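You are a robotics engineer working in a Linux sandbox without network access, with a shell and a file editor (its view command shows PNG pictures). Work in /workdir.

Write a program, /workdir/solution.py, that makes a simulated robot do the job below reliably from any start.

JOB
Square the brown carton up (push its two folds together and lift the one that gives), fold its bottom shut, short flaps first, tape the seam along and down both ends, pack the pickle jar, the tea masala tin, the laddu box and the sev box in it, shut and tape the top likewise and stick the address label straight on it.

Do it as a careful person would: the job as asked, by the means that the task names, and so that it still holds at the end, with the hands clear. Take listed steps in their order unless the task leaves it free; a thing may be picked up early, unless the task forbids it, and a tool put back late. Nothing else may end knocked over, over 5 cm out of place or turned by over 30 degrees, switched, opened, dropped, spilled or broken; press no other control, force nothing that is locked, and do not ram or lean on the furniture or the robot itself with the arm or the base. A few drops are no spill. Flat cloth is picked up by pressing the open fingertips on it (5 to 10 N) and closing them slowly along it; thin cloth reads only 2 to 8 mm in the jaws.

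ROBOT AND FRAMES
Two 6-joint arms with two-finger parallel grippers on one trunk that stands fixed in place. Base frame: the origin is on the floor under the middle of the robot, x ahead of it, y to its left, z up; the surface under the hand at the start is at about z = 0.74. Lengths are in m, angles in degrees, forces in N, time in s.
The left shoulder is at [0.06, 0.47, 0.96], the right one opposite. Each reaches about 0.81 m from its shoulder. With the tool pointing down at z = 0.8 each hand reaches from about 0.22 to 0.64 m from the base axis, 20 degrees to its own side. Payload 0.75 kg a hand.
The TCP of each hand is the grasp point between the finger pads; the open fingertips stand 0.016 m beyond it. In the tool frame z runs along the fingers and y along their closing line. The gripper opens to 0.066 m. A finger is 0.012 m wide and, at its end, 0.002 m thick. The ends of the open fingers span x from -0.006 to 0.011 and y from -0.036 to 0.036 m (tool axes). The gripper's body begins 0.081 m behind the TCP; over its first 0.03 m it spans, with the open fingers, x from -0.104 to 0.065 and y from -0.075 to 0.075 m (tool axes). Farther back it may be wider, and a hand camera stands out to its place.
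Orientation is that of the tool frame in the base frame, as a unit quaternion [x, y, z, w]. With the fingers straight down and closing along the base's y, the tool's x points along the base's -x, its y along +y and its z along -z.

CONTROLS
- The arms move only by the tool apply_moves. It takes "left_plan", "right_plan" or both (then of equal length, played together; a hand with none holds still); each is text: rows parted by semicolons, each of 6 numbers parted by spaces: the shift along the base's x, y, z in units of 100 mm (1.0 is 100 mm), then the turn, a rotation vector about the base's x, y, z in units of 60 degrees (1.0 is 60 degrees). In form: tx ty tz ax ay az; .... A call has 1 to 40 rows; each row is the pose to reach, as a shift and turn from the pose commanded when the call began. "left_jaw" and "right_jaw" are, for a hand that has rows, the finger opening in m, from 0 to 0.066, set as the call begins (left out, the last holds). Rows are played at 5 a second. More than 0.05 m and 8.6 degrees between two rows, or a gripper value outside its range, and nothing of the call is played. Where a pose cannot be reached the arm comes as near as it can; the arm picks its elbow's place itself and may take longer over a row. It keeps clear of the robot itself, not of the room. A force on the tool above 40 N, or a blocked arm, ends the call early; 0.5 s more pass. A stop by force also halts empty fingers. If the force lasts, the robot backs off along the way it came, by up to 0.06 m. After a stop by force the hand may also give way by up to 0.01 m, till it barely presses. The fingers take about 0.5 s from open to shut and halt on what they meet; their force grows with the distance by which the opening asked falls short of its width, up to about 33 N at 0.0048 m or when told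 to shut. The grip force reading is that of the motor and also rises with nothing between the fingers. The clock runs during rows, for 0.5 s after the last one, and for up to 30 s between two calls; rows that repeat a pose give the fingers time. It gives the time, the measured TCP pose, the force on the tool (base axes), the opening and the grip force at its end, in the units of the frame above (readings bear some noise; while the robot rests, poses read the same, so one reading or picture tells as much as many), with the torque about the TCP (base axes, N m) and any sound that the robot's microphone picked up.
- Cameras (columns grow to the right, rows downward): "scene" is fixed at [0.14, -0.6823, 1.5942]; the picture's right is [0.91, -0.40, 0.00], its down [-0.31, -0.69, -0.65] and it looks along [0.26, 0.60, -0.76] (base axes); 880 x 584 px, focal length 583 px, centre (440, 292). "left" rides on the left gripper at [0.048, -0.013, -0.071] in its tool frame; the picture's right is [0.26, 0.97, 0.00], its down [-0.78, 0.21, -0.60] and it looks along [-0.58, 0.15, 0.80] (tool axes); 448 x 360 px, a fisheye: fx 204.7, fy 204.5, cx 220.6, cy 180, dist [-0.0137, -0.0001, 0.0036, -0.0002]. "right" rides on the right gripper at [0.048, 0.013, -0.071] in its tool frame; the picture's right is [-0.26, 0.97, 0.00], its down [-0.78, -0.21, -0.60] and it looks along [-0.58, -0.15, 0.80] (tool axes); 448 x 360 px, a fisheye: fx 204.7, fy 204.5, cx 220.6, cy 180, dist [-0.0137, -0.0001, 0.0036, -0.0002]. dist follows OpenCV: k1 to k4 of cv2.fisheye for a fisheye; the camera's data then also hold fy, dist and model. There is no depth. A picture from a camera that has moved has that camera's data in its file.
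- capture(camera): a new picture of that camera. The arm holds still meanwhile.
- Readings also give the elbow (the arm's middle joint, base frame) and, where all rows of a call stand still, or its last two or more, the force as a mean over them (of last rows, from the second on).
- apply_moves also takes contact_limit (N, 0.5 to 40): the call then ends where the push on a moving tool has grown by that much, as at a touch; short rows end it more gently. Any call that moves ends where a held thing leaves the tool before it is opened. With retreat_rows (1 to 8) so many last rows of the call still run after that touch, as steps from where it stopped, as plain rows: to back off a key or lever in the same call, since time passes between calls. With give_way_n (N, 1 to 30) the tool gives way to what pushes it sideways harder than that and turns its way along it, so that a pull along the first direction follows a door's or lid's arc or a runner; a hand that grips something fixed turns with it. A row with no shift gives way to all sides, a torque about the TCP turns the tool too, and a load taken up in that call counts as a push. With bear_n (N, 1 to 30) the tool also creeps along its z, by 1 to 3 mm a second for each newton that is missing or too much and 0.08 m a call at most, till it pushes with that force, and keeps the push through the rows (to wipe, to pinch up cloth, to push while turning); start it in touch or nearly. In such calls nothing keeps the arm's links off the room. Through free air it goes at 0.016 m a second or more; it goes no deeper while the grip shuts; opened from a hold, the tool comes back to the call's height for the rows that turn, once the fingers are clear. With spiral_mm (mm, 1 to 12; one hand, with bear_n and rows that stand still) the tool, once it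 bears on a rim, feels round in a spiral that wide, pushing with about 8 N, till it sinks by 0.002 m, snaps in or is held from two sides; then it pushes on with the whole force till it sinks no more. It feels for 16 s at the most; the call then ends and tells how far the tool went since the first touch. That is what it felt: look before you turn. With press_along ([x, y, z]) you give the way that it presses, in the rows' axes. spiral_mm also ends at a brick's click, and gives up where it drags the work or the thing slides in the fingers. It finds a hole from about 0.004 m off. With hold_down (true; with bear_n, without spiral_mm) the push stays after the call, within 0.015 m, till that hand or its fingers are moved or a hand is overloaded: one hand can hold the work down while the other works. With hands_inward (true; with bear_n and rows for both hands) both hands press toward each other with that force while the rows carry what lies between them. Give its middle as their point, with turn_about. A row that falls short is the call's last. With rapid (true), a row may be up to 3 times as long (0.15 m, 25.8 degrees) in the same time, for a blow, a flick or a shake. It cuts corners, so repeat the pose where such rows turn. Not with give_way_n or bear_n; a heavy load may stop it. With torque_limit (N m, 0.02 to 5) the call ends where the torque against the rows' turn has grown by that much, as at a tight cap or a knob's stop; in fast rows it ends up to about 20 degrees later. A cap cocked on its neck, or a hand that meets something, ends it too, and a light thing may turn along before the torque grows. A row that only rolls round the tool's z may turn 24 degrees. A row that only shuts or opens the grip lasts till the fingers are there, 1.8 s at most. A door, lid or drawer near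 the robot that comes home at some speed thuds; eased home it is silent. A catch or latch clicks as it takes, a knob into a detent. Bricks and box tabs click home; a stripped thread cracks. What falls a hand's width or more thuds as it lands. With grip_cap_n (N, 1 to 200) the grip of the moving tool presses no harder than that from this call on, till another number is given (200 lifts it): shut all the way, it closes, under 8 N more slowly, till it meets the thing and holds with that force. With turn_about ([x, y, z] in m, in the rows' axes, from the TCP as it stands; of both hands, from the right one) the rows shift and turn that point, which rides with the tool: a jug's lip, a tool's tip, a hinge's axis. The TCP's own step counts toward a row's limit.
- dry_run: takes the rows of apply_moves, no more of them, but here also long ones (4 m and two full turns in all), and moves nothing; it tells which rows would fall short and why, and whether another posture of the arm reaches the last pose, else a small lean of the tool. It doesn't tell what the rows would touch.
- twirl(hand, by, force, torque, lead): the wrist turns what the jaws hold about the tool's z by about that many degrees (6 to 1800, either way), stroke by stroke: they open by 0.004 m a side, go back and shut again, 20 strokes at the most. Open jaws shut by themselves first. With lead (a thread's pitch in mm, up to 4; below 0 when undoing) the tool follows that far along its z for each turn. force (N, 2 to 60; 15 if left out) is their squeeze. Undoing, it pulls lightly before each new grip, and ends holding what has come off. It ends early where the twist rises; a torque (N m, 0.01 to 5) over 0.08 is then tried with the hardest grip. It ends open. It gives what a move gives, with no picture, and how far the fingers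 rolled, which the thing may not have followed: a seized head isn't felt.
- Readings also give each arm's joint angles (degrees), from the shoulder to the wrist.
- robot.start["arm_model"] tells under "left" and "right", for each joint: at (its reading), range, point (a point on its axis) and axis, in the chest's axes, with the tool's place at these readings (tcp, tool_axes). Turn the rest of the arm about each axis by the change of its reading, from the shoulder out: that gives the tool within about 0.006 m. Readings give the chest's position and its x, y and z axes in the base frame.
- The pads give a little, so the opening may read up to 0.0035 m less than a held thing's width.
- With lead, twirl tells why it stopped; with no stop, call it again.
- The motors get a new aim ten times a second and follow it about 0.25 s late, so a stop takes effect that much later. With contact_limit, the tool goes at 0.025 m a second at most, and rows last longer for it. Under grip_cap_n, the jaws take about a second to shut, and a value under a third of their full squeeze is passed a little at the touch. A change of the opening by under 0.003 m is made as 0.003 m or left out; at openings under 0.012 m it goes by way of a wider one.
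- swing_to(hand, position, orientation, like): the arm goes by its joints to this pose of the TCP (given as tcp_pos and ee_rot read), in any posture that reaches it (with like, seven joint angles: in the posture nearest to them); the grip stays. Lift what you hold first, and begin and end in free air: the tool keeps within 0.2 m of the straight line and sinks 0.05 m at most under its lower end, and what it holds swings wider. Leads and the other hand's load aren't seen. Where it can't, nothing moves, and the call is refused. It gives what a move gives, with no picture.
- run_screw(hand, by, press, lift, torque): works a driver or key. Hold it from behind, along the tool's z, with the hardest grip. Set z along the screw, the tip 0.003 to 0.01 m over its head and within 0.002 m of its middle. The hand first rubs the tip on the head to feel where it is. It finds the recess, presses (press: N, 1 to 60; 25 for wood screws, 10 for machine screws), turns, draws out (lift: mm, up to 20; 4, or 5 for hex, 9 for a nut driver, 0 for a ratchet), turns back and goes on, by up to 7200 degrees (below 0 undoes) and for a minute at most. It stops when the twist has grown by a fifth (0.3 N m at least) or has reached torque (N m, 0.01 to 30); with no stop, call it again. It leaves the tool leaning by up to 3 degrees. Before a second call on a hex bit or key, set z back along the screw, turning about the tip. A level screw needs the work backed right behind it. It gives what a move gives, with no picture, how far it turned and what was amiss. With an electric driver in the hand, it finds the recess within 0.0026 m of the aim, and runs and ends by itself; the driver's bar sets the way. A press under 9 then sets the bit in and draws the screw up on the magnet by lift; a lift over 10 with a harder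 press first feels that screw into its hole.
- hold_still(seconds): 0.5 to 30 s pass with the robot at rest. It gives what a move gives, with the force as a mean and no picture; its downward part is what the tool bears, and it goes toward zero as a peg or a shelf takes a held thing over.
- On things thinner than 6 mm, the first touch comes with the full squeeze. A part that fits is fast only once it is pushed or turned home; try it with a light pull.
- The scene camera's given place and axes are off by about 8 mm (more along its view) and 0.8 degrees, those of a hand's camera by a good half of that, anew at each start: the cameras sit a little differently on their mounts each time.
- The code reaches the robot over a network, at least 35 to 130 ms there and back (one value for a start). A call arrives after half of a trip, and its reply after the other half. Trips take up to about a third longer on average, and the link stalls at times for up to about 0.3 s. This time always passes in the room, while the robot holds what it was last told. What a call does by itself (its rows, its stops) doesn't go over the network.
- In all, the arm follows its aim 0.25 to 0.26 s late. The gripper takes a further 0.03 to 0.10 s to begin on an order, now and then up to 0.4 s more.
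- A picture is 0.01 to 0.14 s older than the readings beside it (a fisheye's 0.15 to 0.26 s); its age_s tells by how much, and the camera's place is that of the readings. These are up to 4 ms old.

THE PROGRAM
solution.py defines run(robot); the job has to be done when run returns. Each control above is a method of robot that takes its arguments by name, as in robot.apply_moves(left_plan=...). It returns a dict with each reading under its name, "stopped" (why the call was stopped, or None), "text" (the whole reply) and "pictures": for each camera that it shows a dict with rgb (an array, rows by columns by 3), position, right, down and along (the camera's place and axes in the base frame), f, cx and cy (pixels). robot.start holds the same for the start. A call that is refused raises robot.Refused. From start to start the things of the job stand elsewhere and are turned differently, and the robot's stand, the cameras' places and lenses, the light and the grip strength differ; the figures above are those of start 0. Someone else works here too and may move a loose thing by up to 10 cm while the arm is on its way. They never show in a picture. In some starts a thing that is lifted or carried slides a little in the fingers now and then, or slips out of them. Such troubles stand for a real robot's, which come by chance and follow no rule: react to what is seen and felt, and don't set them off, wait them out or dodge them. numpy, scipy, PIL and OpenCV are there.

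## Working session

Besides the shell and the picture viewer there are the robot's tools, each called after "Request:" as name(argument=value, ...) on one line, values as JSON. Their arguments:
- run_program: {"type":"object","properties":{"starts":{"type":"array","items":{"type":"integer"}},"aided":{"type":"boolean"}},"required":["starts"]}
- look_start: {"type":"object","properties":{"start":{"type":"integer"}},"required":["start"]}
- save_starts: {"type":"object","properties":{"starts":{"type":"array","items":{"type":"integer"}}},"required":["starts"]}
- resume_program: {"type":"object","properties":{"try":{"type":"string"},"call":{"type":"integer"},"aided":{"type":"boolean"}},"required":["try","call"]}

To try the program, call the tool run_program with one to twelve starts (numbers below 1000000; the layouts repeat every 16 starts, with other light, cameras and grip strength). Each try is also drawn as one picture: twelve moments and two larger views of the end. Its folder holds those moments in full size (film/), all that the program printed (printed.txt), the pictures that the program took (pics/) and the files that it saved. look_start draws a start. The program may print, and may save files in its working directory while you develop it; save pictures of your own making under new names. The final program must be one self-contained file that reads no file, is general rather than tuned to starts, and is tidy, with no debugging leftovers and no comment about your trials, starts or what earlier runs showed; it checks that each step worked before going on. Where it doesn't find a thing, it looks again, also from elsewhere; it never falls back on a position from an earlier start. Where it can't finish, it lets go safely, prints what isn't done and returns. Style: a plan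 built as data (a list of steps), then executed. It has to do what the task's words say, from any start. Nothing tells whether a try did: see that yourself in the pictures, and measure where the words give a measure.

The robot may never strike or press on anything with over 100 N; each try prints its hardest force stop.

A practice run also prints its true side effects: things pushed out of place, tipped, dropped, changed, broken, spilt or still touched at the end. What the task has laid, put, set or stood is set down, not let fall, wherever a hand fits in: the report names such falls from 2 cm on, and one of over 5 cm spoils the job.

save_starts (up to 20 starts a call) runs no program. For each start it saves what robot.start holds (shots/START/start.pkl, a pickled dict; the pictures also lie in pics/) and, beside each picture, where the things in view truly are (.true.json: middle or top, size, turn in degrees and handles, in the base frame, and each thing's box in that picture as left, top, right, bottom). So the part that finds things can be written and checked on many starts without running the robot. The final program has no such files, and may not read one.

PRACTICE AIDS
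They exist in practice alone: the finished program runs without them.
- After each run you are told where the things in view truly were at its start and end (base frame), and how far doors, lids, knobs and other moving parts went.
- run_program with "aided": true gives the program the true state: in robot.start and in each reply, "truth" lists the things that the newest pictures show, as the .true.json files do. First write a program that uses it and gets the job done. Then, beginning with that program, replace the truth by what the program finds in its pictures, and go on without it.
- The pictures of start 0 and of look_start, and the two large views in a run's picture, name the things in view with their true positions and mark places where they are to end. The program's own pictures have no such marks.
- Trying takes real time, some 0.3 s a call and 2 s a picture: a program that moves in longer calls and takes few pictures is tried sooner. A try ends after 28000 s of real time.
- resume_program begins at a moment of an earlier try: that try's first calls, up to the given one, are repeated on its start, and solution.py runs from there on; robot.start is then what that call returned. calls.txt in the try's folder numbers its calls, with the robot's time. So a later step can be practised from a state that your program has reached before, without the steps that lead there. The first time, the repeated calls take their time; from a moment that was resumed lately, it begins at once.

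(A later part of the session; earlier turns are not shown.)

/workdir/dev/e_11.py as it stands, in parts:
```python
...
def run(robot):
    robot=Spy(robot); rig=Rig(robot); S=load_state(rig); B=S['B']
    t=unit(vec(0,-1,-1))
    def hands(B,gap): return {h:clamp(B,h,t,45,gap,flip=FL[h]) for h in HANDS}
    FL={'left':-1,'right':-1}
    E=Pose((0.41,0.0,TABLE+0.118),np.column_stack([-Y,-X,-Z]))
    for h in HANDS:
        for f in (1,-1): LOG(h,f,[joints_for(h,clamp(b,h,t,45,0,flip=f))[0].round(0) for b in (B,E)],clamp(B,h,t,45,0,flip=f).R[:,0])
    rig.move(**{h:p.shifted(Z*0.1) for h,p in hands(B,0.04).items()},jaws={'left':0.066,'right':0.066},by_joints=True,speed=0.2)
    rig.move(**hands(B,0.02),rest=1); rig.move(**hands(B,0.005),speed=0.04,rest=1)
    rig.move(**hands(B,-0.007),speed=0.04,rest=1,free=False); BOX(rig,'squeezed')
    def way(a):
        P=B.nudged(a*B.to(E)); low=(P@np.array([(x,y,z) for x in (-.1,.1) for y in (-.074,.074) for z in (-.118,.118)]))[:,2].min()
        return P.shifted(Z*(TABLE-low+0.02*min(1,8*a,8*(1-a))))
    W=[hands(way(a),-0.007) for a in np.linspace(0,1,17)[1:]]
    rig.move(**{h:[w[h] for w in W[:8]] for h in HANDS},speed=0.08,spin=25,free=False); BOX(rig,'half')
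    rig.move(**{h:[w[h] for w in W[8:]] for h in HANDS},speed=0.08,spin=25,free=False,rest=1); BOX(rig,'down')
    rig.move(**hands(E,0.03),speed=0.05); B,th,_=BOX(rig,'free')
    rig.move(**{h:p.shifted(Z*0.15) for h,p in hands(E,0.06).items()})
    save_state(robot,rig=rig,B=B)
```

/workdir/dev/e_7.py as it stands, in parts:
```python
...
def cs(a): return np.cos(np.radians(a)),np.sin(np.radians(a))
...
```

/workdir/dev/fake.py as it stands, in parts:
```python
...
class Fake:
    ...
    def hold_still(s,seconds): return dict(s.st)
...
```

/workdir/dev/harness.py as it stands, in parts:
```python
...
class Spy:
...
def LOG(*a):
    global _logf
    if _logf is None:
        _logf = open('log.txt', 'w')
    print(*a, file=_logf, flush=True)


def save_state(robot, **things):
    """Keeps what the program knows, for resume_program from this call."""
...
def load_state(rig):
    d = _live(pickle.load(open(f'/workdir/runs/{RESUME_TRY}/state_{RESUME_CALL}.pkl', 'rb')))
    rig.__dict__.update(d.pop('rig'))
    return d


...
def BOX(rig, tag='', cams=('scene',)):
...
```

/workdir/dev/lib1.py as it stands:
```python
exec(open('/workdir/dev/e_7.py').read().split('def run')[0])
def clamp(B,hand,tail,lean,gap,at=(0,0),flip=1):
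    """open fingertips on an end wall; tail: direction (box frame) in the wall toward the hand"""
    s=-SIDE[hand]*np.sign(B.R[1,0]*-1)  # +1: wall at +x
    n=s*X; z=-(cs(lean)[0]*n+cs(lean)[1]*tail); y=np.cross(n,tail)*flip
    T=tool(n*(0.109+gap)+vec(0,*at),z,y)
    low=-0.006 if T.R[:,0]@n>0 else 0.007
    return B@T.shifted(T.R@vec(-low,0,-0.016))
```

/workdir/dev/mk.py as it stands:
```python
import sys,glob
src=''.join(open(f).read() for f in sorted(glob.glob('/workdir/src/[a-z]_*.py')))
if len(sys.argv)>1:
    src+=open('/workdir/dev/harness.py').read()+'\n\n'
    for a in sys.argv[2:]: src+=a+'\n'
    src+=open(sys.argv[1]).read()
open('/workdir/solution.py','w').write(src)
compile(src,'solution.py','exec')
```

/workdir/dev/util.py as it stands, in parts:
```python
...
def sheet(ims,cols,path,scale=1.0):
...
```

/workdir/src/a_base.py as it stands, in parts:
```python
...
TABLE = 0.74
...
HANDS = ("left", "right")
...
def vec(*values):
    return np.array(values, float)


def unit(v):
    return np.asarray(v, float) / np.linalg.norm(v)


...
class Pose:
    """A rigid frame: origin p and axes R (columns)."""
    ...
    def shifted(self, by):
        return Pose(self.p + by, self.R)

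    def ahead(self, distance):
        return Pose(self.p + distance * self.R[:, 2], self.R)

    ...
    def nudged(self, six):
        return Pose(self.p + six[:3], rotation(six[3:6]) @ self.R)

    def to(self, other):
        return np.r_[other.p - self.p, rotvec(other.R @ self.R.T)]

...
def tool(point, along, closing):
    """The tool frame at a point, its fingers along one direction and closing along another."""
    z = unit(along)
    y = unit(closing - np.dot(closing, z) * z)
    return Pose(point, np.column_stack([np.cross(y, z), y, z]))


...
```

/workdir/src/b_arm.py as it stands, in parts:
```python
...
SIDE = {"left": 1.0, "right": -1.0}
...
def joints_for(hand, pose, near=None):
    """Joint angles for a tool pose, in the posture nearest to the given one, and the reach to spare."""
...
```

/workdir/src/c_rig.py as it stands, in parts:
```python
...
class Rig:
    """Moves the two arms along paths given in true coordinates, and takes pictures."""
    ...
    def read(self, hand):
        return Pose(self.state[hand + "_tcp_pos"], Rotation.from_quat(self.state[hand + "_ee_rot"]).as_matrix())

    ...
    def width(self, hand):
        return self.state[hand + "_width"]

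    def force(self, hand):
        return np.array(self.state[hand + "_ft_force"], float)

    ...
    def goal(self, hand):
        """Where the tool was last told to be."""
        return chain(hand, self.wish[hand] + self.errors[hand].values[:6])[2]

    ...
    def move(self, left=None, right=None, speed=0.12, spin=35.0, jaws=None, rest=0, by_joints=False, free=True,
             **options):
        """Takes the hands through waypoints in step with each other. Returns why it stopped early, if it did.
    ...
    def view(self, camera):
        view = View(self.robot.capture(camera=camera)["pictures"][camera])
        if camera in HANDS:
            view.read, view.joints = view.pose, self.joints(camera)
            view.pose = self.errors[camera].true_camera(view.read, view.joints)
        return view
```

Request:
resume_program(try="029_start1", call=80, aided=true)

```text
start 1: the program ran to its end; ended at 157 s after 12 calls; force stops 0; side effects: none; picture: runs/031_start1/film.png
truly, at the start (base frame, m): brown carton middle [0.427, 0.05, 0.742], turned -91.0 degrees; pickle jar middle [0.53, 0.464, 0.78], turned -54.0 degrees; brown carton inside top [0.384, 0.051, 0.813], turned -91.0 degrees; tea masala tin middle [0.576, 0.379, 0.779], turned -68.0 degrees; laddu box middle [0.44, 0.415, 0.764], turned -59.0 degrees; sev box middle [0.486, 0.33, 0.766], turned -59.0 degrees; address label middle [0.382, -0.46, 0.815], turned -82.0 degrees; brown carton back bottom flap middle [0.34, -0.088, 0.751], turned to 0.0 degrees (shut 90.0, open 0.0); brown carton front bottom flap middle [0.343, 0.052, 0.742], turned to 0.0 degrees (shut 90.0, open 0.0); brown carton back wall middle [0.424, -0.09, 0.751], turned to 178.0 degrees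 (shut 90.0, open 0.0); brown carton left bottom flap middle [0.347, 0.087, 0.748], turned to 0.0 degrees (shut 90.0, open 0.0); brown carton left wall middle [0.427, 0.085, 0.748], turned to 2.0 degrees (shut 90.0, open 0.0); brown carton back top flap middle [0.508, -0.091, 0.751], turned to 0.0 degrees (shut 90.0, open 0.0); brown carton front top flap middle [0.51, 0.049, 0.742], turned to 0.0 degrees (shut 90.0, open 0.0); brown carton left top flap middle [0.507, 0.084, 0.748], turned to 0.0 degrees (shut 90.0, open 0.0); yellow tray middle [0.505, 0.395, 0.746], turned -62.0 degrees
truly, at the end (base frame, m): brown carton middle [0.401, 0.105, 0.742], turned -93.0 degrees; pickle jar middle [0.53, 0.464, 0.78], turned -54.0 degrees; brown carton inside top [0.359, 0.107, 0.813], turned -93.0 degrees; tea masala tin middle [0.576, 0.379, 0.779], turned -68.0 degrees; laddu box middle [0.44, 0.415, 0.764], turned -59.0 degrees; sev box middle [0.486, 0.33, 0.766], turned -59.0 degrees; address label middle [0.382, -0.46, 0.815], turned -82.0 degrees; brown carton back wall middle [0.397, 0.037, 0.868], turned to 119.2 degrees (shut 90.0, open 0.0); brown carton left wall middle [0.405, 0.177, 0.806], turned to 60.8 degrees (shut 90.0, open 0.0); brown carton back top flap middle [0.481, 0.032, 0.868], turned to 0.0 degrees (shut 90.0, open 0.0); brown carton left top flap middle [0.485, 0.173, 0.806], turned to -0.0 degrees (shut 90.0, open 0.0); brown carton back bottom flap middle [0.313, 0.041, 0.868], turned to 0.0 degrees (shut 90.0, open 0.0); brown carton left bottom flap middle [0.325, 0.182, 0.806], turned to -0.0 degrees (shut 90.0, open 0.0); brown carton right wall middle [0.393, -0.036, 0.804], turned to 60.8 degrees (shut 90.0, open 0.0); brown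 carton right top flap middle [0.473, -0.04, 0.804], turned to 0.0 degrees (shut 90.0, open 0.0); red tape gun middle [0.446, -0.28, 0.769], turned -7.0 degrees
truly, parts that move: brown carton back bottom flap turns from 90 (shut) to 0 (open) degrees: 0 at the start, 0 to 0 on the way, 0 at the end; brown carton front bottom flap turns from 90 (shut) to 0 (open) degrees: 0 at the start, 0 to 0.2 on the way, 0.2 at the end; brown carton back wall turns from 90 (shut) to 0 (open) degrees: 178 at the start, 88.1 to 178 on the way, 119.2 at the end; brown carton left bottom flap turns from 90 (shut) to 0 (open) degrees: 0 at the start, 0 to 0 on the way, -0 at the end; brown carton left wall turns from 90 (shut) to 0 (open) degrees: 2 at the start, 2 to 91.9 on the way, 60.8 at the end; brown carton back top flap turns from 90 (shut) to 0 (open) degrees: 0 at the start, 0 to 0 on the way, 0 at the end; brown carton front top flap turns from 90 (shut) to 0 (open) degrees: 0 at the start, 0 to 1.1 on the way, 1.1 at the end; brown carton left top flap turns from 90 (shut) to 0 (open) degrees: 0 at the start, 0 to 0 on the way, -0 at the end
```

```bash
cd /workdir; tail -n +5 $(ls -d runs/*|tail -1)/log.txt | cut -c1-190; cd dev; python3 show.py -s 1.1
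```

```text
   mv 81 ('l', [-1, 1, -4, 1, 1, 0], [2, 0, 1]) ('r', [-1, -3, 3, -2, 1, -1], [2, 3, -2])
   mv 82 ('l', [0, -1, 3, 0, -1, 0], [-2, 2, 3]) ('r', [0, 3, 2, 0, 0, 0], [-1, -1, 3])
   mv 83 ('l', [0, 1, -1, 0, 1, 0], [-2, 2, 2]) ('r', [-2, -1, -2, 0, 0, 0], [-2, -3, 2])
   mv 84 ('l', [4, 8, -4, 1, 0, 1], [-4, 10, 2]) ('r', [6, -9, -5, -1, 1, -1], [-2, -10, 1])
  BOX squeezed [85] p [0.4082 0.0365 0.8136] x -88.1 -0.1 z up 90.0 th 87.7 {'lt': -0.0, 'lb': -0.0, 'bb': 0.0, 'ft': 1.0, 'fb': 0.1, 'bt': 0.0}
   mv 86 ('l', [1, 0, -3, 0, 0, 0], [-4, 1, 0]) ('r', [1, 0, 0, 0, 0, -1], [-4, -1, 1])
  BOX half [87] p [0.3995 0.0323 0.8119] x -91.5 0.1 z up 90.0 th 76.5 {'lt': -0.0, 'lb': -0.0, 'bt': 0.0, 'bb': 0.0, 'fb': 0.2}
   mv 88 ('l', [4, 1, -3, 1, 0, 1], [-4, 2, 2]) ('r', [4, -4, 0, -1, 0, -1], [-5, -4, 3])
  BOX down [89] p [0.3978 0.049  0.7855] x -92.3 -0.0 z up 90.0 th 36.6 {'lt': -0.0, 'lb': -0.0, 'ft': 1.1, 'bt': 0.0, 'fb': 0.2, 'bb': 0.0}
   mv 90 ('l', [2, -1, -3, 1, 0, 1], [5, -2, -2]) ('r', [0, 0, 0, -1, 0, 0], [4, 3, -2])
  BOX free [91] p [0.3985 0.0577 0.7949] x -92.8 0.1 z up 89.9 th 46.9 {'lt': -0.0, 'lb': -0.0, 'ft': 1.1, 'bt': 0.0, 'fb': 0.2, 'bb': 0.0}
   mv 92 ('l', [3, 0, -1, 0, 0, 0], [0, -1, -2]) ('r', [4, 2, 1, 0, 0, 0], [-1, 0, -2])
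== state saved at call 92  t 156.8
/workdir/runs/031_start1 4
```

View /workdir/tmp/a.png

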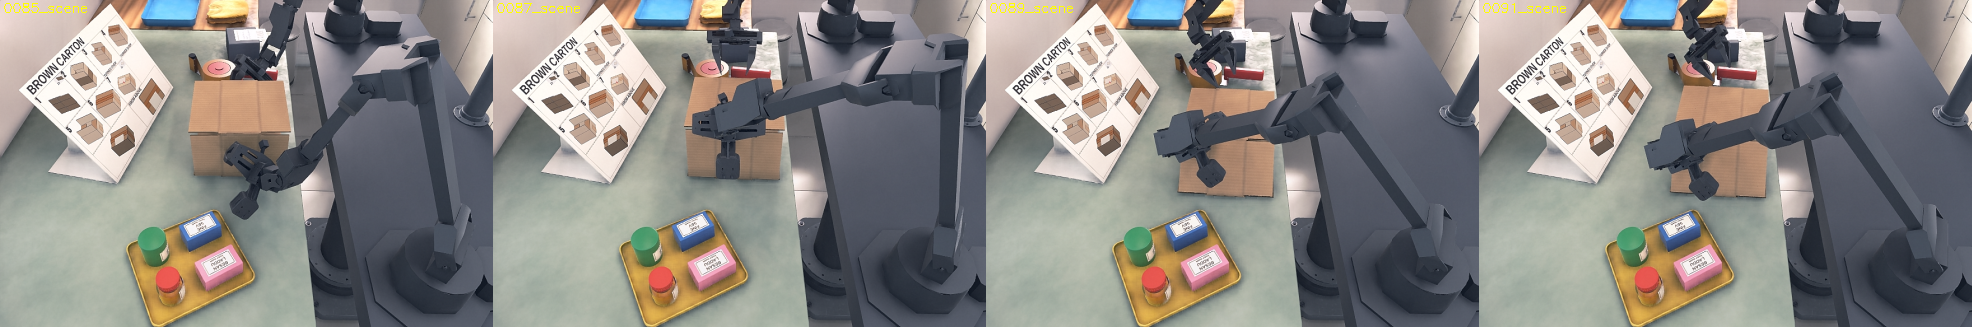

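```bash
cd /workdir; ls runs/031_start1/film; cat runs/031_start1/calls.txt | tail -14 | cut -c1-150; cd dev; python3 -c "
from util import *
fs=sorted(glob.glob('/workdir/runs/031_start1/film/*'))
print([Image.open(f).size for f in fs])
sheet(fs[2:10],4,'/workdir/tmp/a.png',0.55)"
```

```text
00_138s.png
01_138s.png
02_138s.png
03_146s.png
04_148s.png
05_148s.png
06_150s.png
07_150s.png
08_153s.png
09_155s.png
10_155s.png
11_157s.png
79 137.8 s apply_moves
80 138.0 s capture
81 143.3 s apply_moves
82 145.2 s apply_moves
83 146.4 s apply_moves
84 147.6 s apply_moves
85 147.7 s capture
86 150.4 s apply_moves
87 150.5 s capture
88 153.1 s apply_moves
89 153.2 s capture
90 154.7 s apply_moves
91 154.8 s capture
92 156.8 s apply_moves
[(640, 400), (640, 400), (640, 400), (640, 400), (640, 400), (640, 400), (640, 400), (640, 400), (640, 400), (640, 400), (640, 400), (640, 400)]
```

View /workdir/tmp/a.png

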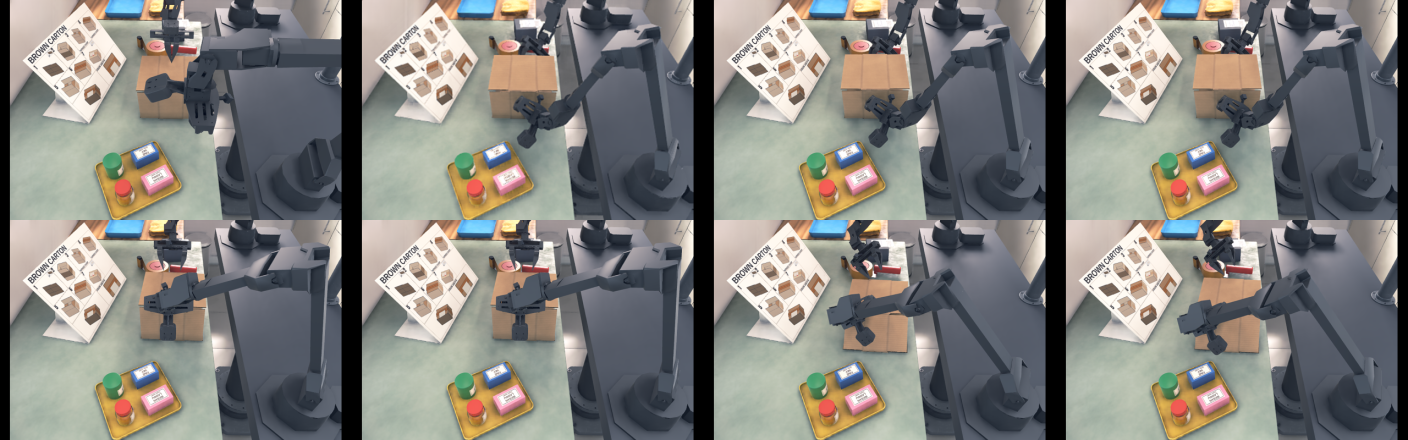

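```bash
cd /workdir; python3 - <<'EOF'
s=open('dev/e_11.py').read()
a=s.index("    W=[hands(way"); 
s=s[:a]+'''    rig.view('left'); rig.view('right')
    save_state(robot,rig=rig,B=B)
    rig.move(**hands(B.shifted(Z*0.02),-0.007),speed=0.04,rest=1,free=False); BOX(rig,'lift'); rig.view('left')
    for a in (0.1,0.2,0.3,0.5,0.75,1):
        rig.move(**{h:[hands(way(b),-0.007)[h] for b in (a-0.05,a)] for h in HANDS},speed=0.05,spin=15,rest=1,free=False); BOX(rig,f'{a}'); rig.view('left')
    rig.move(**hands(E,0.03),speed=0.05); B,th,_=BOX(rig,'free')
    rig.move(**{h:p.shifted(Z*0.15) for h,p in hands(E,0.06).items()})
    save_state(robot,rig=rig,B=B)
'''
open('dev/e_12.py','w').write(s)
EOF
python3 dev/mk.py dev/e_12.py 'RESUME_CALL=80' "RESUME_TRY='029_start1'"; python3 dev/fake.py
```

```text
fake ok, sim s 24
```

Request:
resume_program(try="029_start1", call=80, aided=true)

```text
start 1: the program ran to its end; ended at 166 s after 31 calls; force stops 0; side effects: none; picture: runs/032_start1/film.png
truly, at the start (base frame, m): brown carton middle [0.427, 0.05, 0.742], turned -91.0 degrees; pickle jar middle [0.53, 0.464, 0.78], turned -54.0 degrees; brown carton inside top [0.384, 0.051, 0.813], turned -91.0 degrees; tea masala tin middle [0.576, 0.379, 0.779], turned -68.0 degrees; laddu box middle [0.44, 0.415, 0.764], turned -59.0 degrees; sev box middle [0.486, 0.33, 0.766], turned -59.0 degrees; address label middle [0.382, -0.46, 0.815], turned -82.0 degrees; brown carton back bottom flap middle [0.34, -0.088, 0.751], turned to 0.0 degrees (shut 90.0, open 0.0); brown carton front bottom flap middle [0.343, 0.052, 0.742], turned to 0.0 degrees (shut 90.0, open 0.0); brown carton back wall middle [0.424, -0.09, 0.751], turned to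 178.0 degrees (shut 90.0, open 0.0); brown carton left bottom flap middle [0.347, 0.087, 0.748], turned to 0.0 degrees (shut 90.0, open 0.0); brown carton left wall middle [0.427, 0.085, 0.748], turned to 2.0 degrees (shut 90.0, open 0.0); brown carton back top flap middle [0.508, -0.091, 0.751], turned to 0.0 degrees (shut 90.0, open 0.0); brown carton front top flap middle [0.51, 0.049, 0.742], turned to 0.0 degrees (shut 90.0, open 0.0); brown carton left top flap middle [0.507, 0.084, 0.748], turned to 0.0 degrees (shut 90.0, open 0.0); yellow tray middle [0.505, 0.395, 0.746], turned -62.0 degrees
truly, at the end (base frame, m): brown carton middle [0.396, 0.106, 0.742], turned -91.0 degrees; pickle jar middle [0.53, 0.464, 0.78], turned -54.0 degrees; brown carton inside top [0.353, 0.107, 0.813], turned -91.0 degrees; tea masala tin middle [0.576, 0.379, 0.779], turned -68.0 degrees; laddu box middle [0.44, 0.415, 0.764], turned -59.0 degrees; sev box middle [0.486, 0.33, 0.766], turned -59.0 degrees; address label middle [0.382, -0.46, 0.815], turned -82.0 degrees; brown carton back wall middle [0.394, 0.036, 0.867], turned to 119.8 degrees (shut 90.0, open 0.0); brown carton left wall middle [0.397, 0.178, 0.805], turned to 60.2 degrees (shut 90.0, open 0.0); brown carton back top flap middle [0.478, 0.034, 0.867], turned to 0.0 degrees (shut 90.0, open 0.0); brown carton left top flap middle [0.477, 0.176, 0.805], turned to -0.0 degrees (shut 90.0, open 0.0); brown carton back bottom flap middle [0.31, 0.039, 0.867], turned to 0.0 degrees (shut 90.0, open 0.0); brown carton left bottom flap middle [0.317, 0.18, 0.805], turned to -0.0 degrees (shut 90.0, open 0.0); brown carton right wall middle [0.392, -0.036, 0.804], turned to 60.2 degrees (shut 90.0, open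 0.0); brown carton right top flap middle [0.472, -0.037, 0.803], turned to 0.0 degrees (shut 90.0, open 0.0); red tape gun middle [0.446, -0.28, 0.769], turned -7.0 degrees
truly, parts that move: brown carton back bottom flap turns from 90 (shut) to 0 (open) degrees: 0 at the start, 0 to 0 on the way, 0 at the end; brown carton front bottom flap turns from 90 (shut) to 0 (open) degrees: 0 at the start, 0 to 0.1 on the way, 0.1 at the end; brown carton back wall turns from 90 (shut) to 0 (open) degrees: 178 at the start, 88.1 to 178 on the way, 119.8 at the end; brown carton left bottom flap turns from 90 (shut) to 0 (open) degrees: 0 at the start, 0 to 0 on the way, -0 at the end; brown carton left wall turns from 90 (shut) to 0 (open) degrees: 2 at the start, 2 to 91.9 on the way, 60.2 at the end; brown carton back top flap turns from 90 (shut) to 0 (open) degrees: 0 at the start, 0 to 0 on the way, 0 at the end; brown carton front top flap turns from 90 (shut) to 0 (open) degrees: 0 at the start, 0 to 1.3 on the way, 1.3 at the end; brown carton left top flap turns from 90 (shut) to 0 (open) degrees: 0 at the start, 0 to 0 on the way, -0 at the end
```

```bash
cd /workdir; tail -n +8 $(ls -d runs/*|tail -1)/log.txt | cut -c1-110; cd dev; python3 show.py -s 0.9 -c 4 -b 96
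```

```text
   mv 84 ('l', [3, 8, -4, 1, 0, 1], [-4, 10, 2]) ('r', [5, -9, -5, -1, 0, -1], [-2, -10, 1])
  BOX squeezed [85] p [0.408  0.0362 0.8136] x -88.5 -0.1 z up 90.0 th 87.8 {'lt': -0.0, 'lb': -0.0, 'bb': 0.0
== state saved at call 87  t 147.5
   mv 88 ('l', [2, 8, -7, 1, 1, 1], [2, 9, -4]) ('r', [3, -9, -10, -1, 1, -1], [2, -6, -3])
  BOX lift [89] p [0.4074 0.037  0.8147] x -88.7 0.6 z up 90.0 th 87.8 {'rb': -0.0, 'lt': -0.0, 'lb': -0.0, 'r
   mv 91 ('l', [4, 9, -6, 1, 0, 1], [0, 9, -2]) ('r', [6, -8, -8, -1, 0, -1], [0, -9, -3])
  BOX 0.1 [92] p [0.4082 0.0346 0.814 ] x -88.2 0.1 z up 89.9 th 86.7 {'lt': -0.0, 'rb': -0.0, 'rt': 0.0, 'lb'
   mv 94 ('l', [3, 2, -2, 0, 0, 0], [-1, 1, -2]) ('r', [2, 0, 0, 0, 0, 0], [-1, -1, -2])
  BOX 0.2 [95] p [0.412  0.0341 0.84  ] x -86.1 15.1 z up 90.1 th 65.4 {'rb': -0.0, 'rt': 0.0, 'lt': -0.0, 'lb
   mv 97 ('l', [2, 1, 0, 0, 0, 0], [0, 2, -2]) ('r', [3, -1, 0, 0, 0, -1], [0, -1, -3])
  BOX 0.3 [98] p [0.4094 0.0325 0.8375] x -87.4 13.8 z up 90.0 th 64.5 {'rb': -0.0, 'rt': 0.0, 'lt': -0.0, 'lb
   mv 100 ('l', [0, 1, -2, 1, 0, 1], [-3, 1, 1]) ('r', [1, -1, -2, 0, 0, -1], [-4, -1, 1])
  BOX 0.5 [101] p [0.4008 0.0405 0.8117] x -91.3 0.1 z up 90.1 th 77.1 {'lt': -0.0, 'rt': 0.0, 'lb': -0.0, 'rb
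   mv 103 ('l', [2, 2, -3, 0, 0, 0], [-4, 2, 1]) ('r', [1, 0, -1, 0, 0, -1], [-4, -2, 0])
  BOX 0.75 [104] p [0.4005 0.032  0.8095] x -91.3 0.1 z up 90.1 th 69.9 {'lt': -0.0, 'rt': 0.0, 'lb': -0.0, 'r
   mv 106 ('l', [0, 2, -3, 1, 0, 1], [-4, 1, 2]) ('r', [3, -1, 0, -1, 0, -1], [-4, -4, 2])
  BOX 1 [107] p [0.394  0.05   0.7851] x -91.1 -0.1 z up 90.1 th 36.3 {'lt': -0.0, 'rt': 0.0, 'lb': -0.0, 'ft'
   mv 109 ('l', [1, 1, -2, 1, 0, 0], [5, -3, -1]) ('r', [-1, 0, 1, -1, 0, -1], [4, 2, -2])
  BOX free [110] p [0.3942 0.0585 0.795 ] x -91.3 0.1 z up 90.0 th 47.3 {'lt': -0.0, 'lb': -0.0, 'ft': 1.3, 'r
   mv 111 ('l', [0, -1, 0, 0, -1, 0], [-1, 0, -2]) ('r', [5, 2, 2, 0, 0, 0], [1, 1, -2])
== state saved at call 111  t 166.2
/workdir/runs/032_start1 9
```

View /workdir/tmp/a.png

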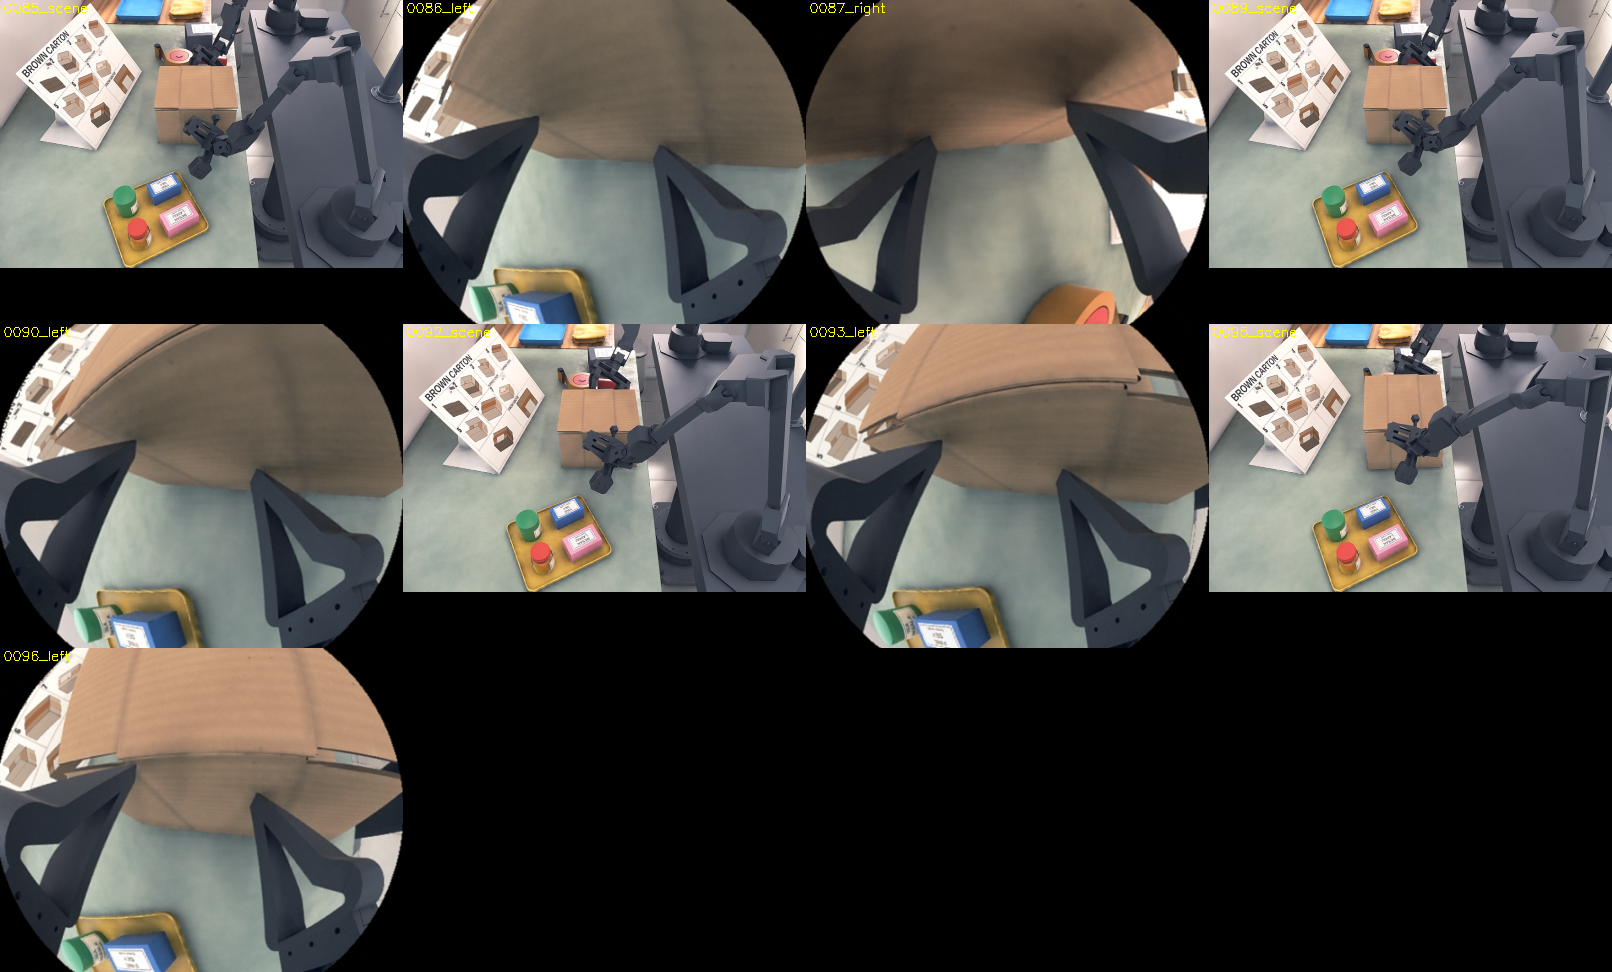

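```bash
cd /workdir; cat > dev/e_13.py <<'EOF'
exec(open('/workdir/dev/lib1.py').read())
def run(robot):
    robot=Spy(robot); rig=Rig(robot); S=load_state(rig); B=S['B']
    t=unit(vec(0,-1,-1))
    def hands(B,gap,lean=45,t=t): return {h:clamp(B,h,t,lean,gap,flip=-1) for h in HANDS}
    for gap in (-0.012,-0.018):
        rig.move(**hands(B,gap),speed=0.04,rest=1,free=False); BOX(rig,f'squeezed {gap}')
        rig.move(**hands(B.shifted(Z*0.035),gap),speed=0.06,free=False); BOX(rig,'lift')
        rig.state=robot.hold_still(seconds=2); BOX(rig,'held'); rig.view('left')
        rig.move(**hands(B,gap),speed=0.06,free=False); BOX(rig,'down')
        rig.move(**hands(B,0.01),speed=0.06); B,_,_=BOX(rig,'open')
    for lean,tt in ((20,-Y),(60,-Y)):
        rig.move(**hands(B.shifted(Z*0.01),0.02,lean,tt),speed=0.06)
        rig.move(**hands(B.shifted(Z*0.01),-0.007,lean,tt),speed=0.04,rest=1,free=False); BOX(rig,f'squeezed lean {lean}')
        rig.move(**hands(B.shifted(Z*0.045),-0.007,lean,tt),speed=0.06,free=False); BOX(rig,'lift')
        rig.state=robot.hold_still(seconds=2); BOX(rig,'held'); rig.view('left')
        rig.move(**hands(B.shifted(Z*0.01),-0.007,lean,tt),speed=0.06,free=False)
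        rig.move(**hands(B.shifted(Z*0.01),0.02,lean,tt),speed=0.06); B,_,_=BOX(rig,'open')
EOF
python3 dev/mk.py dev/e_13.py 'RESUME_CALL=87' "RESUME_TRY='032_start1'"; python3 dev/fake.py
```

```text
fake ok, sim s 22
```

Request:
resume_program(try="032_start1", call=87, aided=true)

```text
start 1: the program crashed; ended at 156 s after 11 calls; force stops 0; side effects: none; picture: runs/033_start1/film.png
truly, at the start (base frame, m): brown carton middle [0.427, 0.05, 0.742], turned -91.0 degrees; pickle jar middle [0.53, 0.464, 0.78], turned -54.0 degrees; brown carton inside top [0.384, 0.051, 0.813], turned -91.0 degrees; tea masala tin middle [0.576, 0.379, 0.779], turned -68.0 degrees; laddu box middle [0.44, 0.415, 0.764], turned -59.0 degrees; sev box middle [0.486, 0.33, 0.766], turned -59.0 degrees; address label middle [0.382, -0.46, 0.815], turned -82.0 degrees; brown carton back bottom flap middle [0.34, -0.088, 0.751], turned to 0.0 degrees (shut 90.0, open 0.0); brown carton front bottom flap middle [0.343, 0.052, 0.742], turned to 0.0 degrees (shut 90.0, open 0.0); brown carton back wall middle [0.424, -0.09, 0.751], turned to 178.0 degrees (shut 90.0, open 0.0); brown carton left bottom flap middle [0.347, 0.087, 0.748], turned to 0.0 degrees (shut 90.0, open 0.0); brown carton left wall middle [0.427, 0.085, 0.748], turned to 2.0 degrees (shut 90.0, open 0.0); brown carton back top flap middle [0.508, -0.091, 0.751], turned to 0.0 degrees (shut 90.0, open 0.0); brown carton front top flap middle [0.51, 0.049, 0.742], turned to 0.0 degrees (shut 90.0, open 0.0); brown carton left top flap middle [0.507, 0.084, 0.748], turned to 0.0 degrees (shut 90.0, open 0.0); yellow tray middle [0.505, 0.395, 0.746], turned -62.0 degrees
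truly, at the end (base frame, m): brown carton middle [0.419, 0.058, 0.742], turned -81.0 degrees; pickle jar middle [0.53, 0.464, 0.78], turned -54.0 degrees; tea masala tin middle [0.576, 0.379, 0.779], turned -68.0 degrees; laddu box middle [0.44, 0.415, 0.764], turned -59.0 degrees; sev box middle [0.486, 0.33, 0.766], turned -59.0 degrees; address label middle [0.382, -0.46, 0.815], turned -82.0 degrees; brown carton left wall middle [0.404, 0.145, 0.812], turned to 74.9 degrees (shut 90.0, open 0.0); brown carton right bottom flap middle [0.36, -0.079, 0.811], turned to 0.1 degrees (shut 90.0, open 0.0); brown carton right wall middle [0.439, -0.066, 0.811], turned to 74.9 degrees (shut 90.0, open 0.0); brown carton left top flap middle [0.483, 0.158, 0.812], turned to -0.0 degrees (shut 90.0, open 0.0); brown carton left bottom flap middle [0.325, 0.132, 0.812], turned to -0.0 degrees (shut 90.0, open 0.0); brown carton right top flap middle [0.518, -0.053, 0.811], turned to 0.0 degrees (shut 90.0, open 0.0); brown carton back bottom flap middle [0.342, 0.008, 0.881], turned to 0.0 degrees (shut 90.0, open 0.0); brown carton back wall middle [0.424, 0.022, 0.881], turned to 105.1 degrees (shut 90.0, open 0.0); brown carton front top flap middle [0.501, 0.071, 0.742], turned to 0.9 degrees (shut 90.0, open 0.0); brown carton front bottom flap middle [0.336, 0.044, 0.742], turned to 0.1 degrees (shut 90.0, open 0.0)
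truly, parts that move: brown carton back bottom flap turns from 90 (shut) to 0 (open) degrees: 0 at the start, 0 to 0 on the way, 0 at the end; brown carton front bottom flap turns from 90 (shut) to 0 (open) degrees: 0 at the start, 0 to 0.1 on the way, 0.1 at the end; brown carton back wall turns from 90 (shut) to 0 (open) degrees: 178 at the start, 88.1 to 178 on the way, 105.1 at the end; brown carton left bottom flap turns from 90 (shut) to 0 (open) degrees: 0 at the start, 0 to 0 on the way, -0 at the end; brown carton left wall turns from 90 (shut) to 0 (open) degrees: 2 at the start, 2 to 91.9 on the way, 74.9 at the end; brown carton back top flap turns from 90 (shut) to 0 (open) degrees: 0 at the start, 0 to 0 on the way, 0 at the end; brown carton front top flap turns from 90 (shut) to 0 (open) degrees: 0 at the start, 0 to 1 on the way, 0.9 at the end; brown carton left top flap turns from 90 (shut) to 0 (open) degrees: 0 at the start, 0 to 0 on the way, -0 at the end
Traceback (most recent call last):
  File "solution.py", line 727, in run
    rig.move(**hands(B,gap),speed=0.04,rest=1,free=False); BOX(rig,f'squeezed {gap}')
    ~~~~~~~~^^^^^^^^^^^^^^^^^^^^^^^^^^^^^^^^^^^^^^^^^^^^^
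  File "solution.py", line 268, in move
    rows = self._orders(self._paced(ways, min(speed / 5, 0.04), min(spin / 5, 7.0), by_joints))
                        ~~~~~~~~~~~^^^^^^^^^^^^^^^^^^^^^^^^^^^^^^^^^^^^^^^^^^^^^^^^^^^^^^^^^^^
  File "solution.py", line 314, in _paced
    raise Failure(f"the {hand} arm can't follow its path {q.round(0)} {spare:.3f}")
<run_path>.Failure: the left arm can't follow its path [ 43.  28. 132. 176.  40. -53.] 0.305
```

```bash
cd /workdir; cat $(ls -d runs/*|tail -1)/log.txt | cut -c1-105 | sed 's/{.*//'
```

```text
   mv 88 ('l', [5, 13, -6, 2, 0, 1], [-4, 15, 3]) ('r', [7, -14, -8, -1, 0, -2], [-2, -15, 1])
  BOX squeezed -0.012 [89] p [0.408  0.0363 0.8136] x -88.4 -0.1 z up 89.9 th 87.8 
   mv 90 ('l', [-3, 0, -2, 0, 0, 0], [3, -1, -4]) ('r', [0, -1, -4, 0, 1, -1], [4, 1, -3])
  BOX lift [91] p [0.4168 0.0371 0.8528] x -83.5 22.5 z up 90.1 th 60.2 
  BOX held [93] p [0.416  0.0374 0.8525] x -83.6 22.2 z up 89.9 th 60.6 
   mv 95 ('l', [1, 0, 1, 0, 0, 0], [-3, 3, 2]) ('r', [0, -1, 0, 0, 0, 0], [-2, -3, 2])
  BOX down [96] p [0.4251 0.0332 0.8508] x -79.3 21.5 z up 89.9 th 57.7 
   mv 97 ('l', [0, 1, -2, 0, 0, 0], [3, -1, -4]) ('r', [0, -1, -1, 0, 0, 0], [2, 3, -2])
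  BOX open [98] p [0.4215 0.0396 0.8115] x -80.8 0.0 z up 89.9 th 74.9 
```

```bash
cd /workdir; cat > dev/e_13.py <<'EOF'
exec(open('/workdir/dev/lib1.py').read())
def run(robot):
    robot=Spy(robot); rig=Rig(robot); S=load_state(rig); B=S['B']
    def hands(B,gap,lean,t,flip): return {h:clamp(B,h,t,lean,gap,flip=flip,at=(-0.02,0)) for h in HANDS}
    rig.move(**{h:p.shifted(Z*0.05) for h,p in hands(B,0.03,45,unit(vec(0,-1,-1)),-1).items() if 0} or {h:rig.goal(h).ahead(-0.04) for h in HANDS})
    for lean,jaw,gap in ((18,0.066,-0.004),(30,0.066,-0.004),(45,0.066,-0.004),(60,0.066,-0.004),(18,0.0,-0.004),(45,0.0,-0.004)):
        k=(lean,-Y,-1)
        rig.move(**hands(B,0.025,*k),speed=0.08,jaws={'left':jaw,'right':jaw},by_joints=True)
        rig.move(**hands(B,0.006,*k),speed=0.04)
        rig.move(**hands(B,gap,*k),speed=0.04,rest=1,free=False); BOX(rig,f'squeezed lean {lean} {jaw}')
        rig.move(**hands(B.shifted(Z*0.025),gap,*k),speed=0.06,free=False); BOX(rig,'lift')
        rig.state=robot.hold_still(seconds=1); BOX(rig,'held')
        rig.move(**hands(B,0.025,*k),speed=0.06); B,_,_=BOX(rig,'open')
EOF
python3 dev/mk.py dev/e_13.py 'RESUME_CALL=87' "RESUME_TRY='032_start1'"; python3 dev/fake.py
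```

```text
fake ok, sim s 40
```

Request:
resume_program(try="032_start1", call=87, aided=true)

```text
start 1: the program ran to its end; ended at 202 s after 61 calls; force stops 0; side effects: none; picture: runs/034_start1/film.png
truly, at the start (base frame, m): brown carton middle [0.427, 0.05, 0.742], turned -91.0 degrees; pickle jar middle [0.53, 0.464, 0.78], turned -54.0 degrees; brown carton inside top [0.384, 0.051, 0.813], turned -91.0 degrees; tea masala tin middle [0.576, 0.379, 0.779], turned -68.0 degrees; laddu box middle [0.44, 0.415, 0.764], turned -59.0 degrees; sev box middle [0.486, 0.33, 0.766], turned -59.0 degrees; address label middle [0.382, -0.46, 0.815], turned -82.0 degrees; brown carton back bottom flap middle [0.34, -0.088, 0.751], turned to 0.0 degrees (shut 90.0, open 0.0); brown carton front bottom flap middle [0.343, 0.052, 0.742], turned to 0.0 degrees (shut 90.0, open 0.0); brown carton back wall middle [0.424, -0.09, 0.751], turned to 178.0 degrees (shut 90.0, open 0.0); brown carton left bottom flap middle [0.347, 0.087, 0.748], turned to 0.0 degrees (shut 90.0, open 0.0); brown carton left wall middle [0.427, 0.085, 0.748], turned to 2.0 degrees (shut 90.0, open 0.0); brown carton back top flap middle [0.508, -0.091, 0.751], turned to 0.0 degrees (shut 90.0, open 0.0); brown carton front top flap middle [0.51, 0.049, 0.742], turned to 0.0 degrees (shut 90.0, open 0.0); brown carton left top flap middle [0.507, 0.084, 0.748], turned to 0.0 degrees (shut 90.0, open 0.0); yellow tray middle [0.505, 0.395, 0.746], turned -62.0 degrees
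truly, at the end (base frame, m): brown carton middle [0.407, 0.106, 0.742], turned -94.0 degrees; pickle jar middle [0.53, 0.464, 0.78], turned -54.0 degrees; brown carton inside top [0.365, 0.109, 0.813], turned -94.0 degrees; tea masala tin middle [0.576, 0.379, 0.779], turned -68.0 degrees; laddu box middle [0.44, 0.415, 0.764], turned -59.0 degrees; sev box middle [0.49, 0.322, 0.766], turned -47.0 degrees; address label middle [0.382, -0.46, 0.815], turned -82.0 degrees; brown carton left wall middle [0.412, 0.191, 0.811], turned to 72.0 degrees (shut 90.0, open 0.0); brown carton right wall middle [0.398, -0.022, 0.81], turned to 72.0 degrees (shut 90.0, open 0.0); brown carton left top flap middle [0.492, 0.186, 0.811], turned to -0.0 degrees (shut 90.0, open 0.0); brown carton left bottom flap middle [0.332, 0.196, 0.811], turned to -0.0 degrees (shut 90.0, open 0.0); brown carton right top flap middle [0.478, -0.027, 0.81], turned to 0.0 degrees (shut 90.0, open 0.0); brown carton right bottom flap middle [0.319, -0.017, 0.81], turned to -0.0 degrees (shut 90.0, open 0.0); brown carton back wall middle [0.404, 0.063, 0.879], turned to 108.0 degrees (shut 90.0, open 0.0); brown carton back top flap middle [0.488, 0.058, 0.879], turned to 0.0 degrees (shut 90.0, open 0.0); brown carton front top flap middle [0.49, 0.101, 0.742], turned to 0.9 degrees (shut 90.0, open 0.0)
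truly, parts that move: brown carton back bottom flap turns from 90 (shut) to 0 (open) degrees: 0 at the start, 0 to 0 on the way, 0 at the end; brown carton front bottom flap turns from 90 (shut) to 0 (open) degrees: 0 at the start, 0 to 0.1 on the way, 0.1 at the end; brown carton back wall turns from 90 (shut) to 0 (open) degrees: 178 at the start, 92 to 178 on the way, 108 at the end; brown carton left bottom flap turns from 90 (shut) to 0 (open) degrees: 0 at the start, 0 to 0 on the way, -0 at the end; brown carton left wall turns from 90 (shut) to 0 (open) degrees: 2 at the start, 2 to 88 on the way, 72 at the end; brown carton back top flap turns from 90 (shut) to 0 (open) degrees: 0 at the start, 0 to 0 on the way, 0 at the end; brown carton front top flap turns from 90 (shut) to 0 (open) degrees: 0 at the start, 0 to 1 on the way, 0.9 at the end; brown carton left top flap turns from 90 (shut) to 0 (open) degrees: 0 at the start, 0 to 0 on the way, -0 at the end
```

```bash
cd /workdir; cat $(ls -d runs/*|tail -1)/log.txt | cut -c1-105 | sed 's/{.*//' | grep -B1 -E 'squeezed|lift|held' | grep -v '^--'
```

```text
   mv 91 ('l', [2, 5, -2, 0, 0, 0], [-4, 10, 2]) ('r', [4, -4, -5, 0, 0, 0], [-3, -10, 1])
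  BOX squeezed lean 18 0.066 [92] p [0.4088 0.0383 0.8136] x -90.2 -0.1 z up 90.0 th 87.0 
   mv 93 ('l', [-1, 2, -3, 0, 1, 0], [3, 0, -3]) ('r', [1, -2, -5, 0, 0, 0], [3, 0, -3])
  BOX lift [94] p [0.409  0.0409 0.8269] x -90.2 7.8 z up 90.0 th 74.5 
  BOX held [96] p [0.409  0.041  0.8269] x -90.1 7.8 z up 90.0 th 74.5 
   mv 101 ('l', [0, 1, -1, 0, 0, 0], [-3, 3, 2]) ('r', [0, -2, -3, -1, 0, 0], [-3, -4, 1])
  BOX squeezed lean 30 0.066 [102] p [0.408  0.0453 0.8196] x -90.9 5.1 z up 90.1 th 67.3 
   mv 103 ('l', [-1, 0, -3, 0, 0, 0], [3, 0, -2]) ('r', [1, -1, -2, 0, 0, 0], [3, 2, -2])
  BOX lift [104] p [0.4079 0.0499 0.8255] x -90.9 7.6 z up 90.0 th 67.7 
  BOX held [106] p [0.4078 0.0501 0.8248] x -91.0 7.4 z up 90.1 th 67.9 
   mv 111 ('l', [0, 2, -1, 0, 0, 0], [-3, 4, 1]) ('r', [1, -2, -2, -1, 0, 0], [-2, -4, 1])
  BOX squeezed lean 45 0.066 [112] p [0.407  0.0525 0.8199] x -91.4 5.8 z up 89.9 th 65.4 
   mv 113 ('l', [-1, 0, -2, 0, 0, 0], [0, 2, -3]) ('r', [0, 0, -1, 0, 0, 0], [-1, -2, -3])
  BOX lift [114] p [0.4072 0.0569 0.8269] x -91.8 8.6 z up 90.0 th 65.6 
  BOX held [116] p [0.4072 0.057  0.8278] x -91.8 9.1 z up 90.0 th 65.3 
   mv 121 ('l', [1, 4, 1, 0, 0, 1], [-3, 9, 3]) ('r', [3, -5, -3, -1, 0, 1], [-4, -10, 0])
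  BOX squeezed lean 60 0.066 [122] p [0.4079 0.0615 0.8124] x -91.9 1.1 z up 89.8 th 71.8 
   mv 123 ('l', [0, 1, 1, 0, 0, 0], [0, 2, -2]) ('r', [3, -2, -1, 0, 0, 0], [0, -2, -3])
  BOX lift [124] p [0.407  0.065  0.8245] x -92.5 7.2 z up 89.9 th 67.6 
  BOX held [126] p [0.4069 0.065  0.8255] x -92.4 7.7 z up 89.9 th 67.0 
   mv 131 ('l', [2, 1, -1, 0, 0, 0], [-2, 4, 1]) ('r', [0, -3, -3, 0, 0, 0], [-3, -4, 1])
  BOX squeezed lean 18 0.0 [132] p [0.405  0.0689 0.8172] x -93.2 3.9 z up 90.1 th 67.7 
   mv 133 ('l', [0, 1, 0, 0, 0, 0], [3, 2, -2]) ('r', [0, -2, -4, 0, 0, 0], [3, 1, -3])
  BOX lift [134] p [0.4055 0.0735 0.8206] x -93.3 5.1 z up 89.9 th 70.1 
  BOX held [136] p [0.4059 0.0736 0.8205] x -93.2 5.0 z up 90.0 th 70.1 
   mv 141 ('l', [1, 1, -2, 0, 0, 0], [-4, 3, 1]) ('r', [2, -2, -3, 0, 0, -1], [-3, -4, 1])
  BOX squeezed lean 45 0.0 [142] p [0.4059 0.0737 0.8199] x -93.2 5.3 z up 90.0 th 66.0 
   mv 143 ('l', [0, 1, -2, 0, 1, 0], [0, 0, -3]) ('r', [2, 1, -2, 0, 0, 0], [-1, 0, -3])
  BOX lift [144] p [0.406  0.0789 0.8273] x -93.3 8.6 z up 90.0 th 66.3 
  BOX held [146] p [0.406  0.079  0.8278] x -93.2 9.1 z up 90.0 th 66.0 
```

```bash
cd /workdir
cat >> dev/lib1.py <<'EOF'
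def pinch(B,hand,ang,end=-1,flip=1,y=0.0,deep=0.016):
    """pads on a short flap; ang: degrees of the hand's tail from the flap's own direction toward -y of the box"""
    s=-SIDE[hand]*np.sign(B.R[1,0]*-1)
    tail=end*Z*cs(ang)[0]-Y*cs(ang)[1]
    return B@tool(vec(s*0.107,y,end*(0.114-deep)),-tail,X*flip)
BOXC=np.array([(x,y,z) for x in (-.1,.1) for y in (-.074,.074) for z in (-.118,.118)])
EOF
cat > dev/e_14.py <<'EOF'
exec(open('/workdir/dev/lib1.py').read())
def run(robot):
    robot=Spy(robot); rig=Rig(robot); S=load_state(rig); B=S['B']
    E=Pose((0.37,0.0,TABLE+0.118),np.column_stack([-Y,-X,-Z]))
    def hands(B,back=0): return {h:pinch(B,h,50,flip=-1).ahead(-back) for h in HANDS}
    for h in HANDS: LOG(h,[(joints_for(h,hands(b)[h])[0].round(0),round(joints_for(h,hands(b)[h])[1],3)) for b in (B,E)],hands(B)[h].R[:,0])
    rig.move(**{h:p.shifted(Z*0.08) for h,p in hands(B,0.08).items()},jaws={'left':0.04,'right':0.04},by_joints=True,speed=0.2)
    rig.move(**hands(B,0.05),rest=1); rig.move(**hands(B),speed=0.05,rest=1)
    rig.move(jaws={'left':0,'right':0},rest=4,free=False); BOX(rig,'pinched'); LOG(rig.width('left'),rig.width('right'))
    save_state(robot,rig=rig,B=B)
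    rig.move(**hands(B.shifted(Z*0.06)),speed=0.06,rest=3,free=False); BOX(rig,'lift'); LOG([rig.force(h) for h in HANDS])
    rig.move(**hands(B.shifted(Z*0.03)),speed=0.06,rest=3,free=False); LOG([rig.force(h) for h in HANDS])
    def way(a):
        P=B.nudged(a*B.to(E)); low=(P@BOXC)[:,2].min()
        return P.shifted(Z*(TABLE-low+0.02*min(1,8*(1-a))))
    W=[hands(way(a)) for a in np.linspace(0,1,17)[1:]]
    rig.move(**{h:[w[h] for w in W[:8]] for h in HANDS},speed=0.08,spin=25,free=False); BOX(rig,'half')
    rig.move(**{h:[w[h] for w in W[8:]] for h in HANDS},speed=0.08,spin=25,free=False,rest=1); BOX(rig,'down')
    rig.move(jaws={'left':0.03,'right':0.03},rest=3)
    rig.move(**{h:p.shifted(Z*0.06) for h,p in hands(E).items()}); B,th,_=BOX(rig,'free')
    save_state(robot,rig=rig,B=B)
EOF
python3 dev/mk.py dev/e_14.py 'RESUME_CALL=80' "RESUME_TRY='029_start1'"; python3 dev/fake.py; head -2 tmp/fake/log.txt
```

```text
left [(array([ 70.,  23., 122., -67.,  41., 125.]), np.float64(0.262)), (array([ 38.,  60.,  25.,  39., 131.,  54.]), np.float64(0.005))] [-0.7666 -0.0051 -0.6422]
right [(array([ 73.,  33., 103., -57.,  47., 114.]), np.float64(0.184)), (array([ 38.,  60.,  25.,  39., 131.,  54.]), np.float64(0.005))] [-0.7666 -0.0051 -0.6422]Traceback (most recent call last):
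  File "/workdir/dev/fake.py", line 34, in <module>
    f=Fake(); t0=f.st['time_s']; g['run'](f); print('fake ok, sim s',round(f.st['time_s']-t0))
                                 ~~~~~~~~^^^
  File "solution.py", line 738, in run
    rig.move(**{h:[w[h] for w in W[8:]] for h in HANDS},speed=0.08,spin=25,free=False,rest=1); BOX(rig,'down')
    ~~~~~~~~^^^^^^^^^^^^^^^^^^^^^^^^^^^^^^^^^^^^^^^^^^^^^^^^^^^^^^^^^^^^^^^^^^^^^^^^^^^^^^^^^
  File "solution.py", line 268, in move
    rows = self._orders(self._paced(ways, min(speed / 5, 0.04), min(spin / 5, 7.0), by_joints))
                        ~~~~~~~~~~~^^^^^^^^^^^^^^^^^^^^^^^^^^^^^^^^^^^^^^^^^^^^^^^^^^^^^^^^^^^
  File "solution.py", line 314, in _paced
    raise Failure(f"the {hand} arm can't follow its path {q.round(0)} {spare:.3f}")
sol.Failure: the right arm can't follow its path [ 41.  49.  37.  31. 123.  51.] 0.015
```

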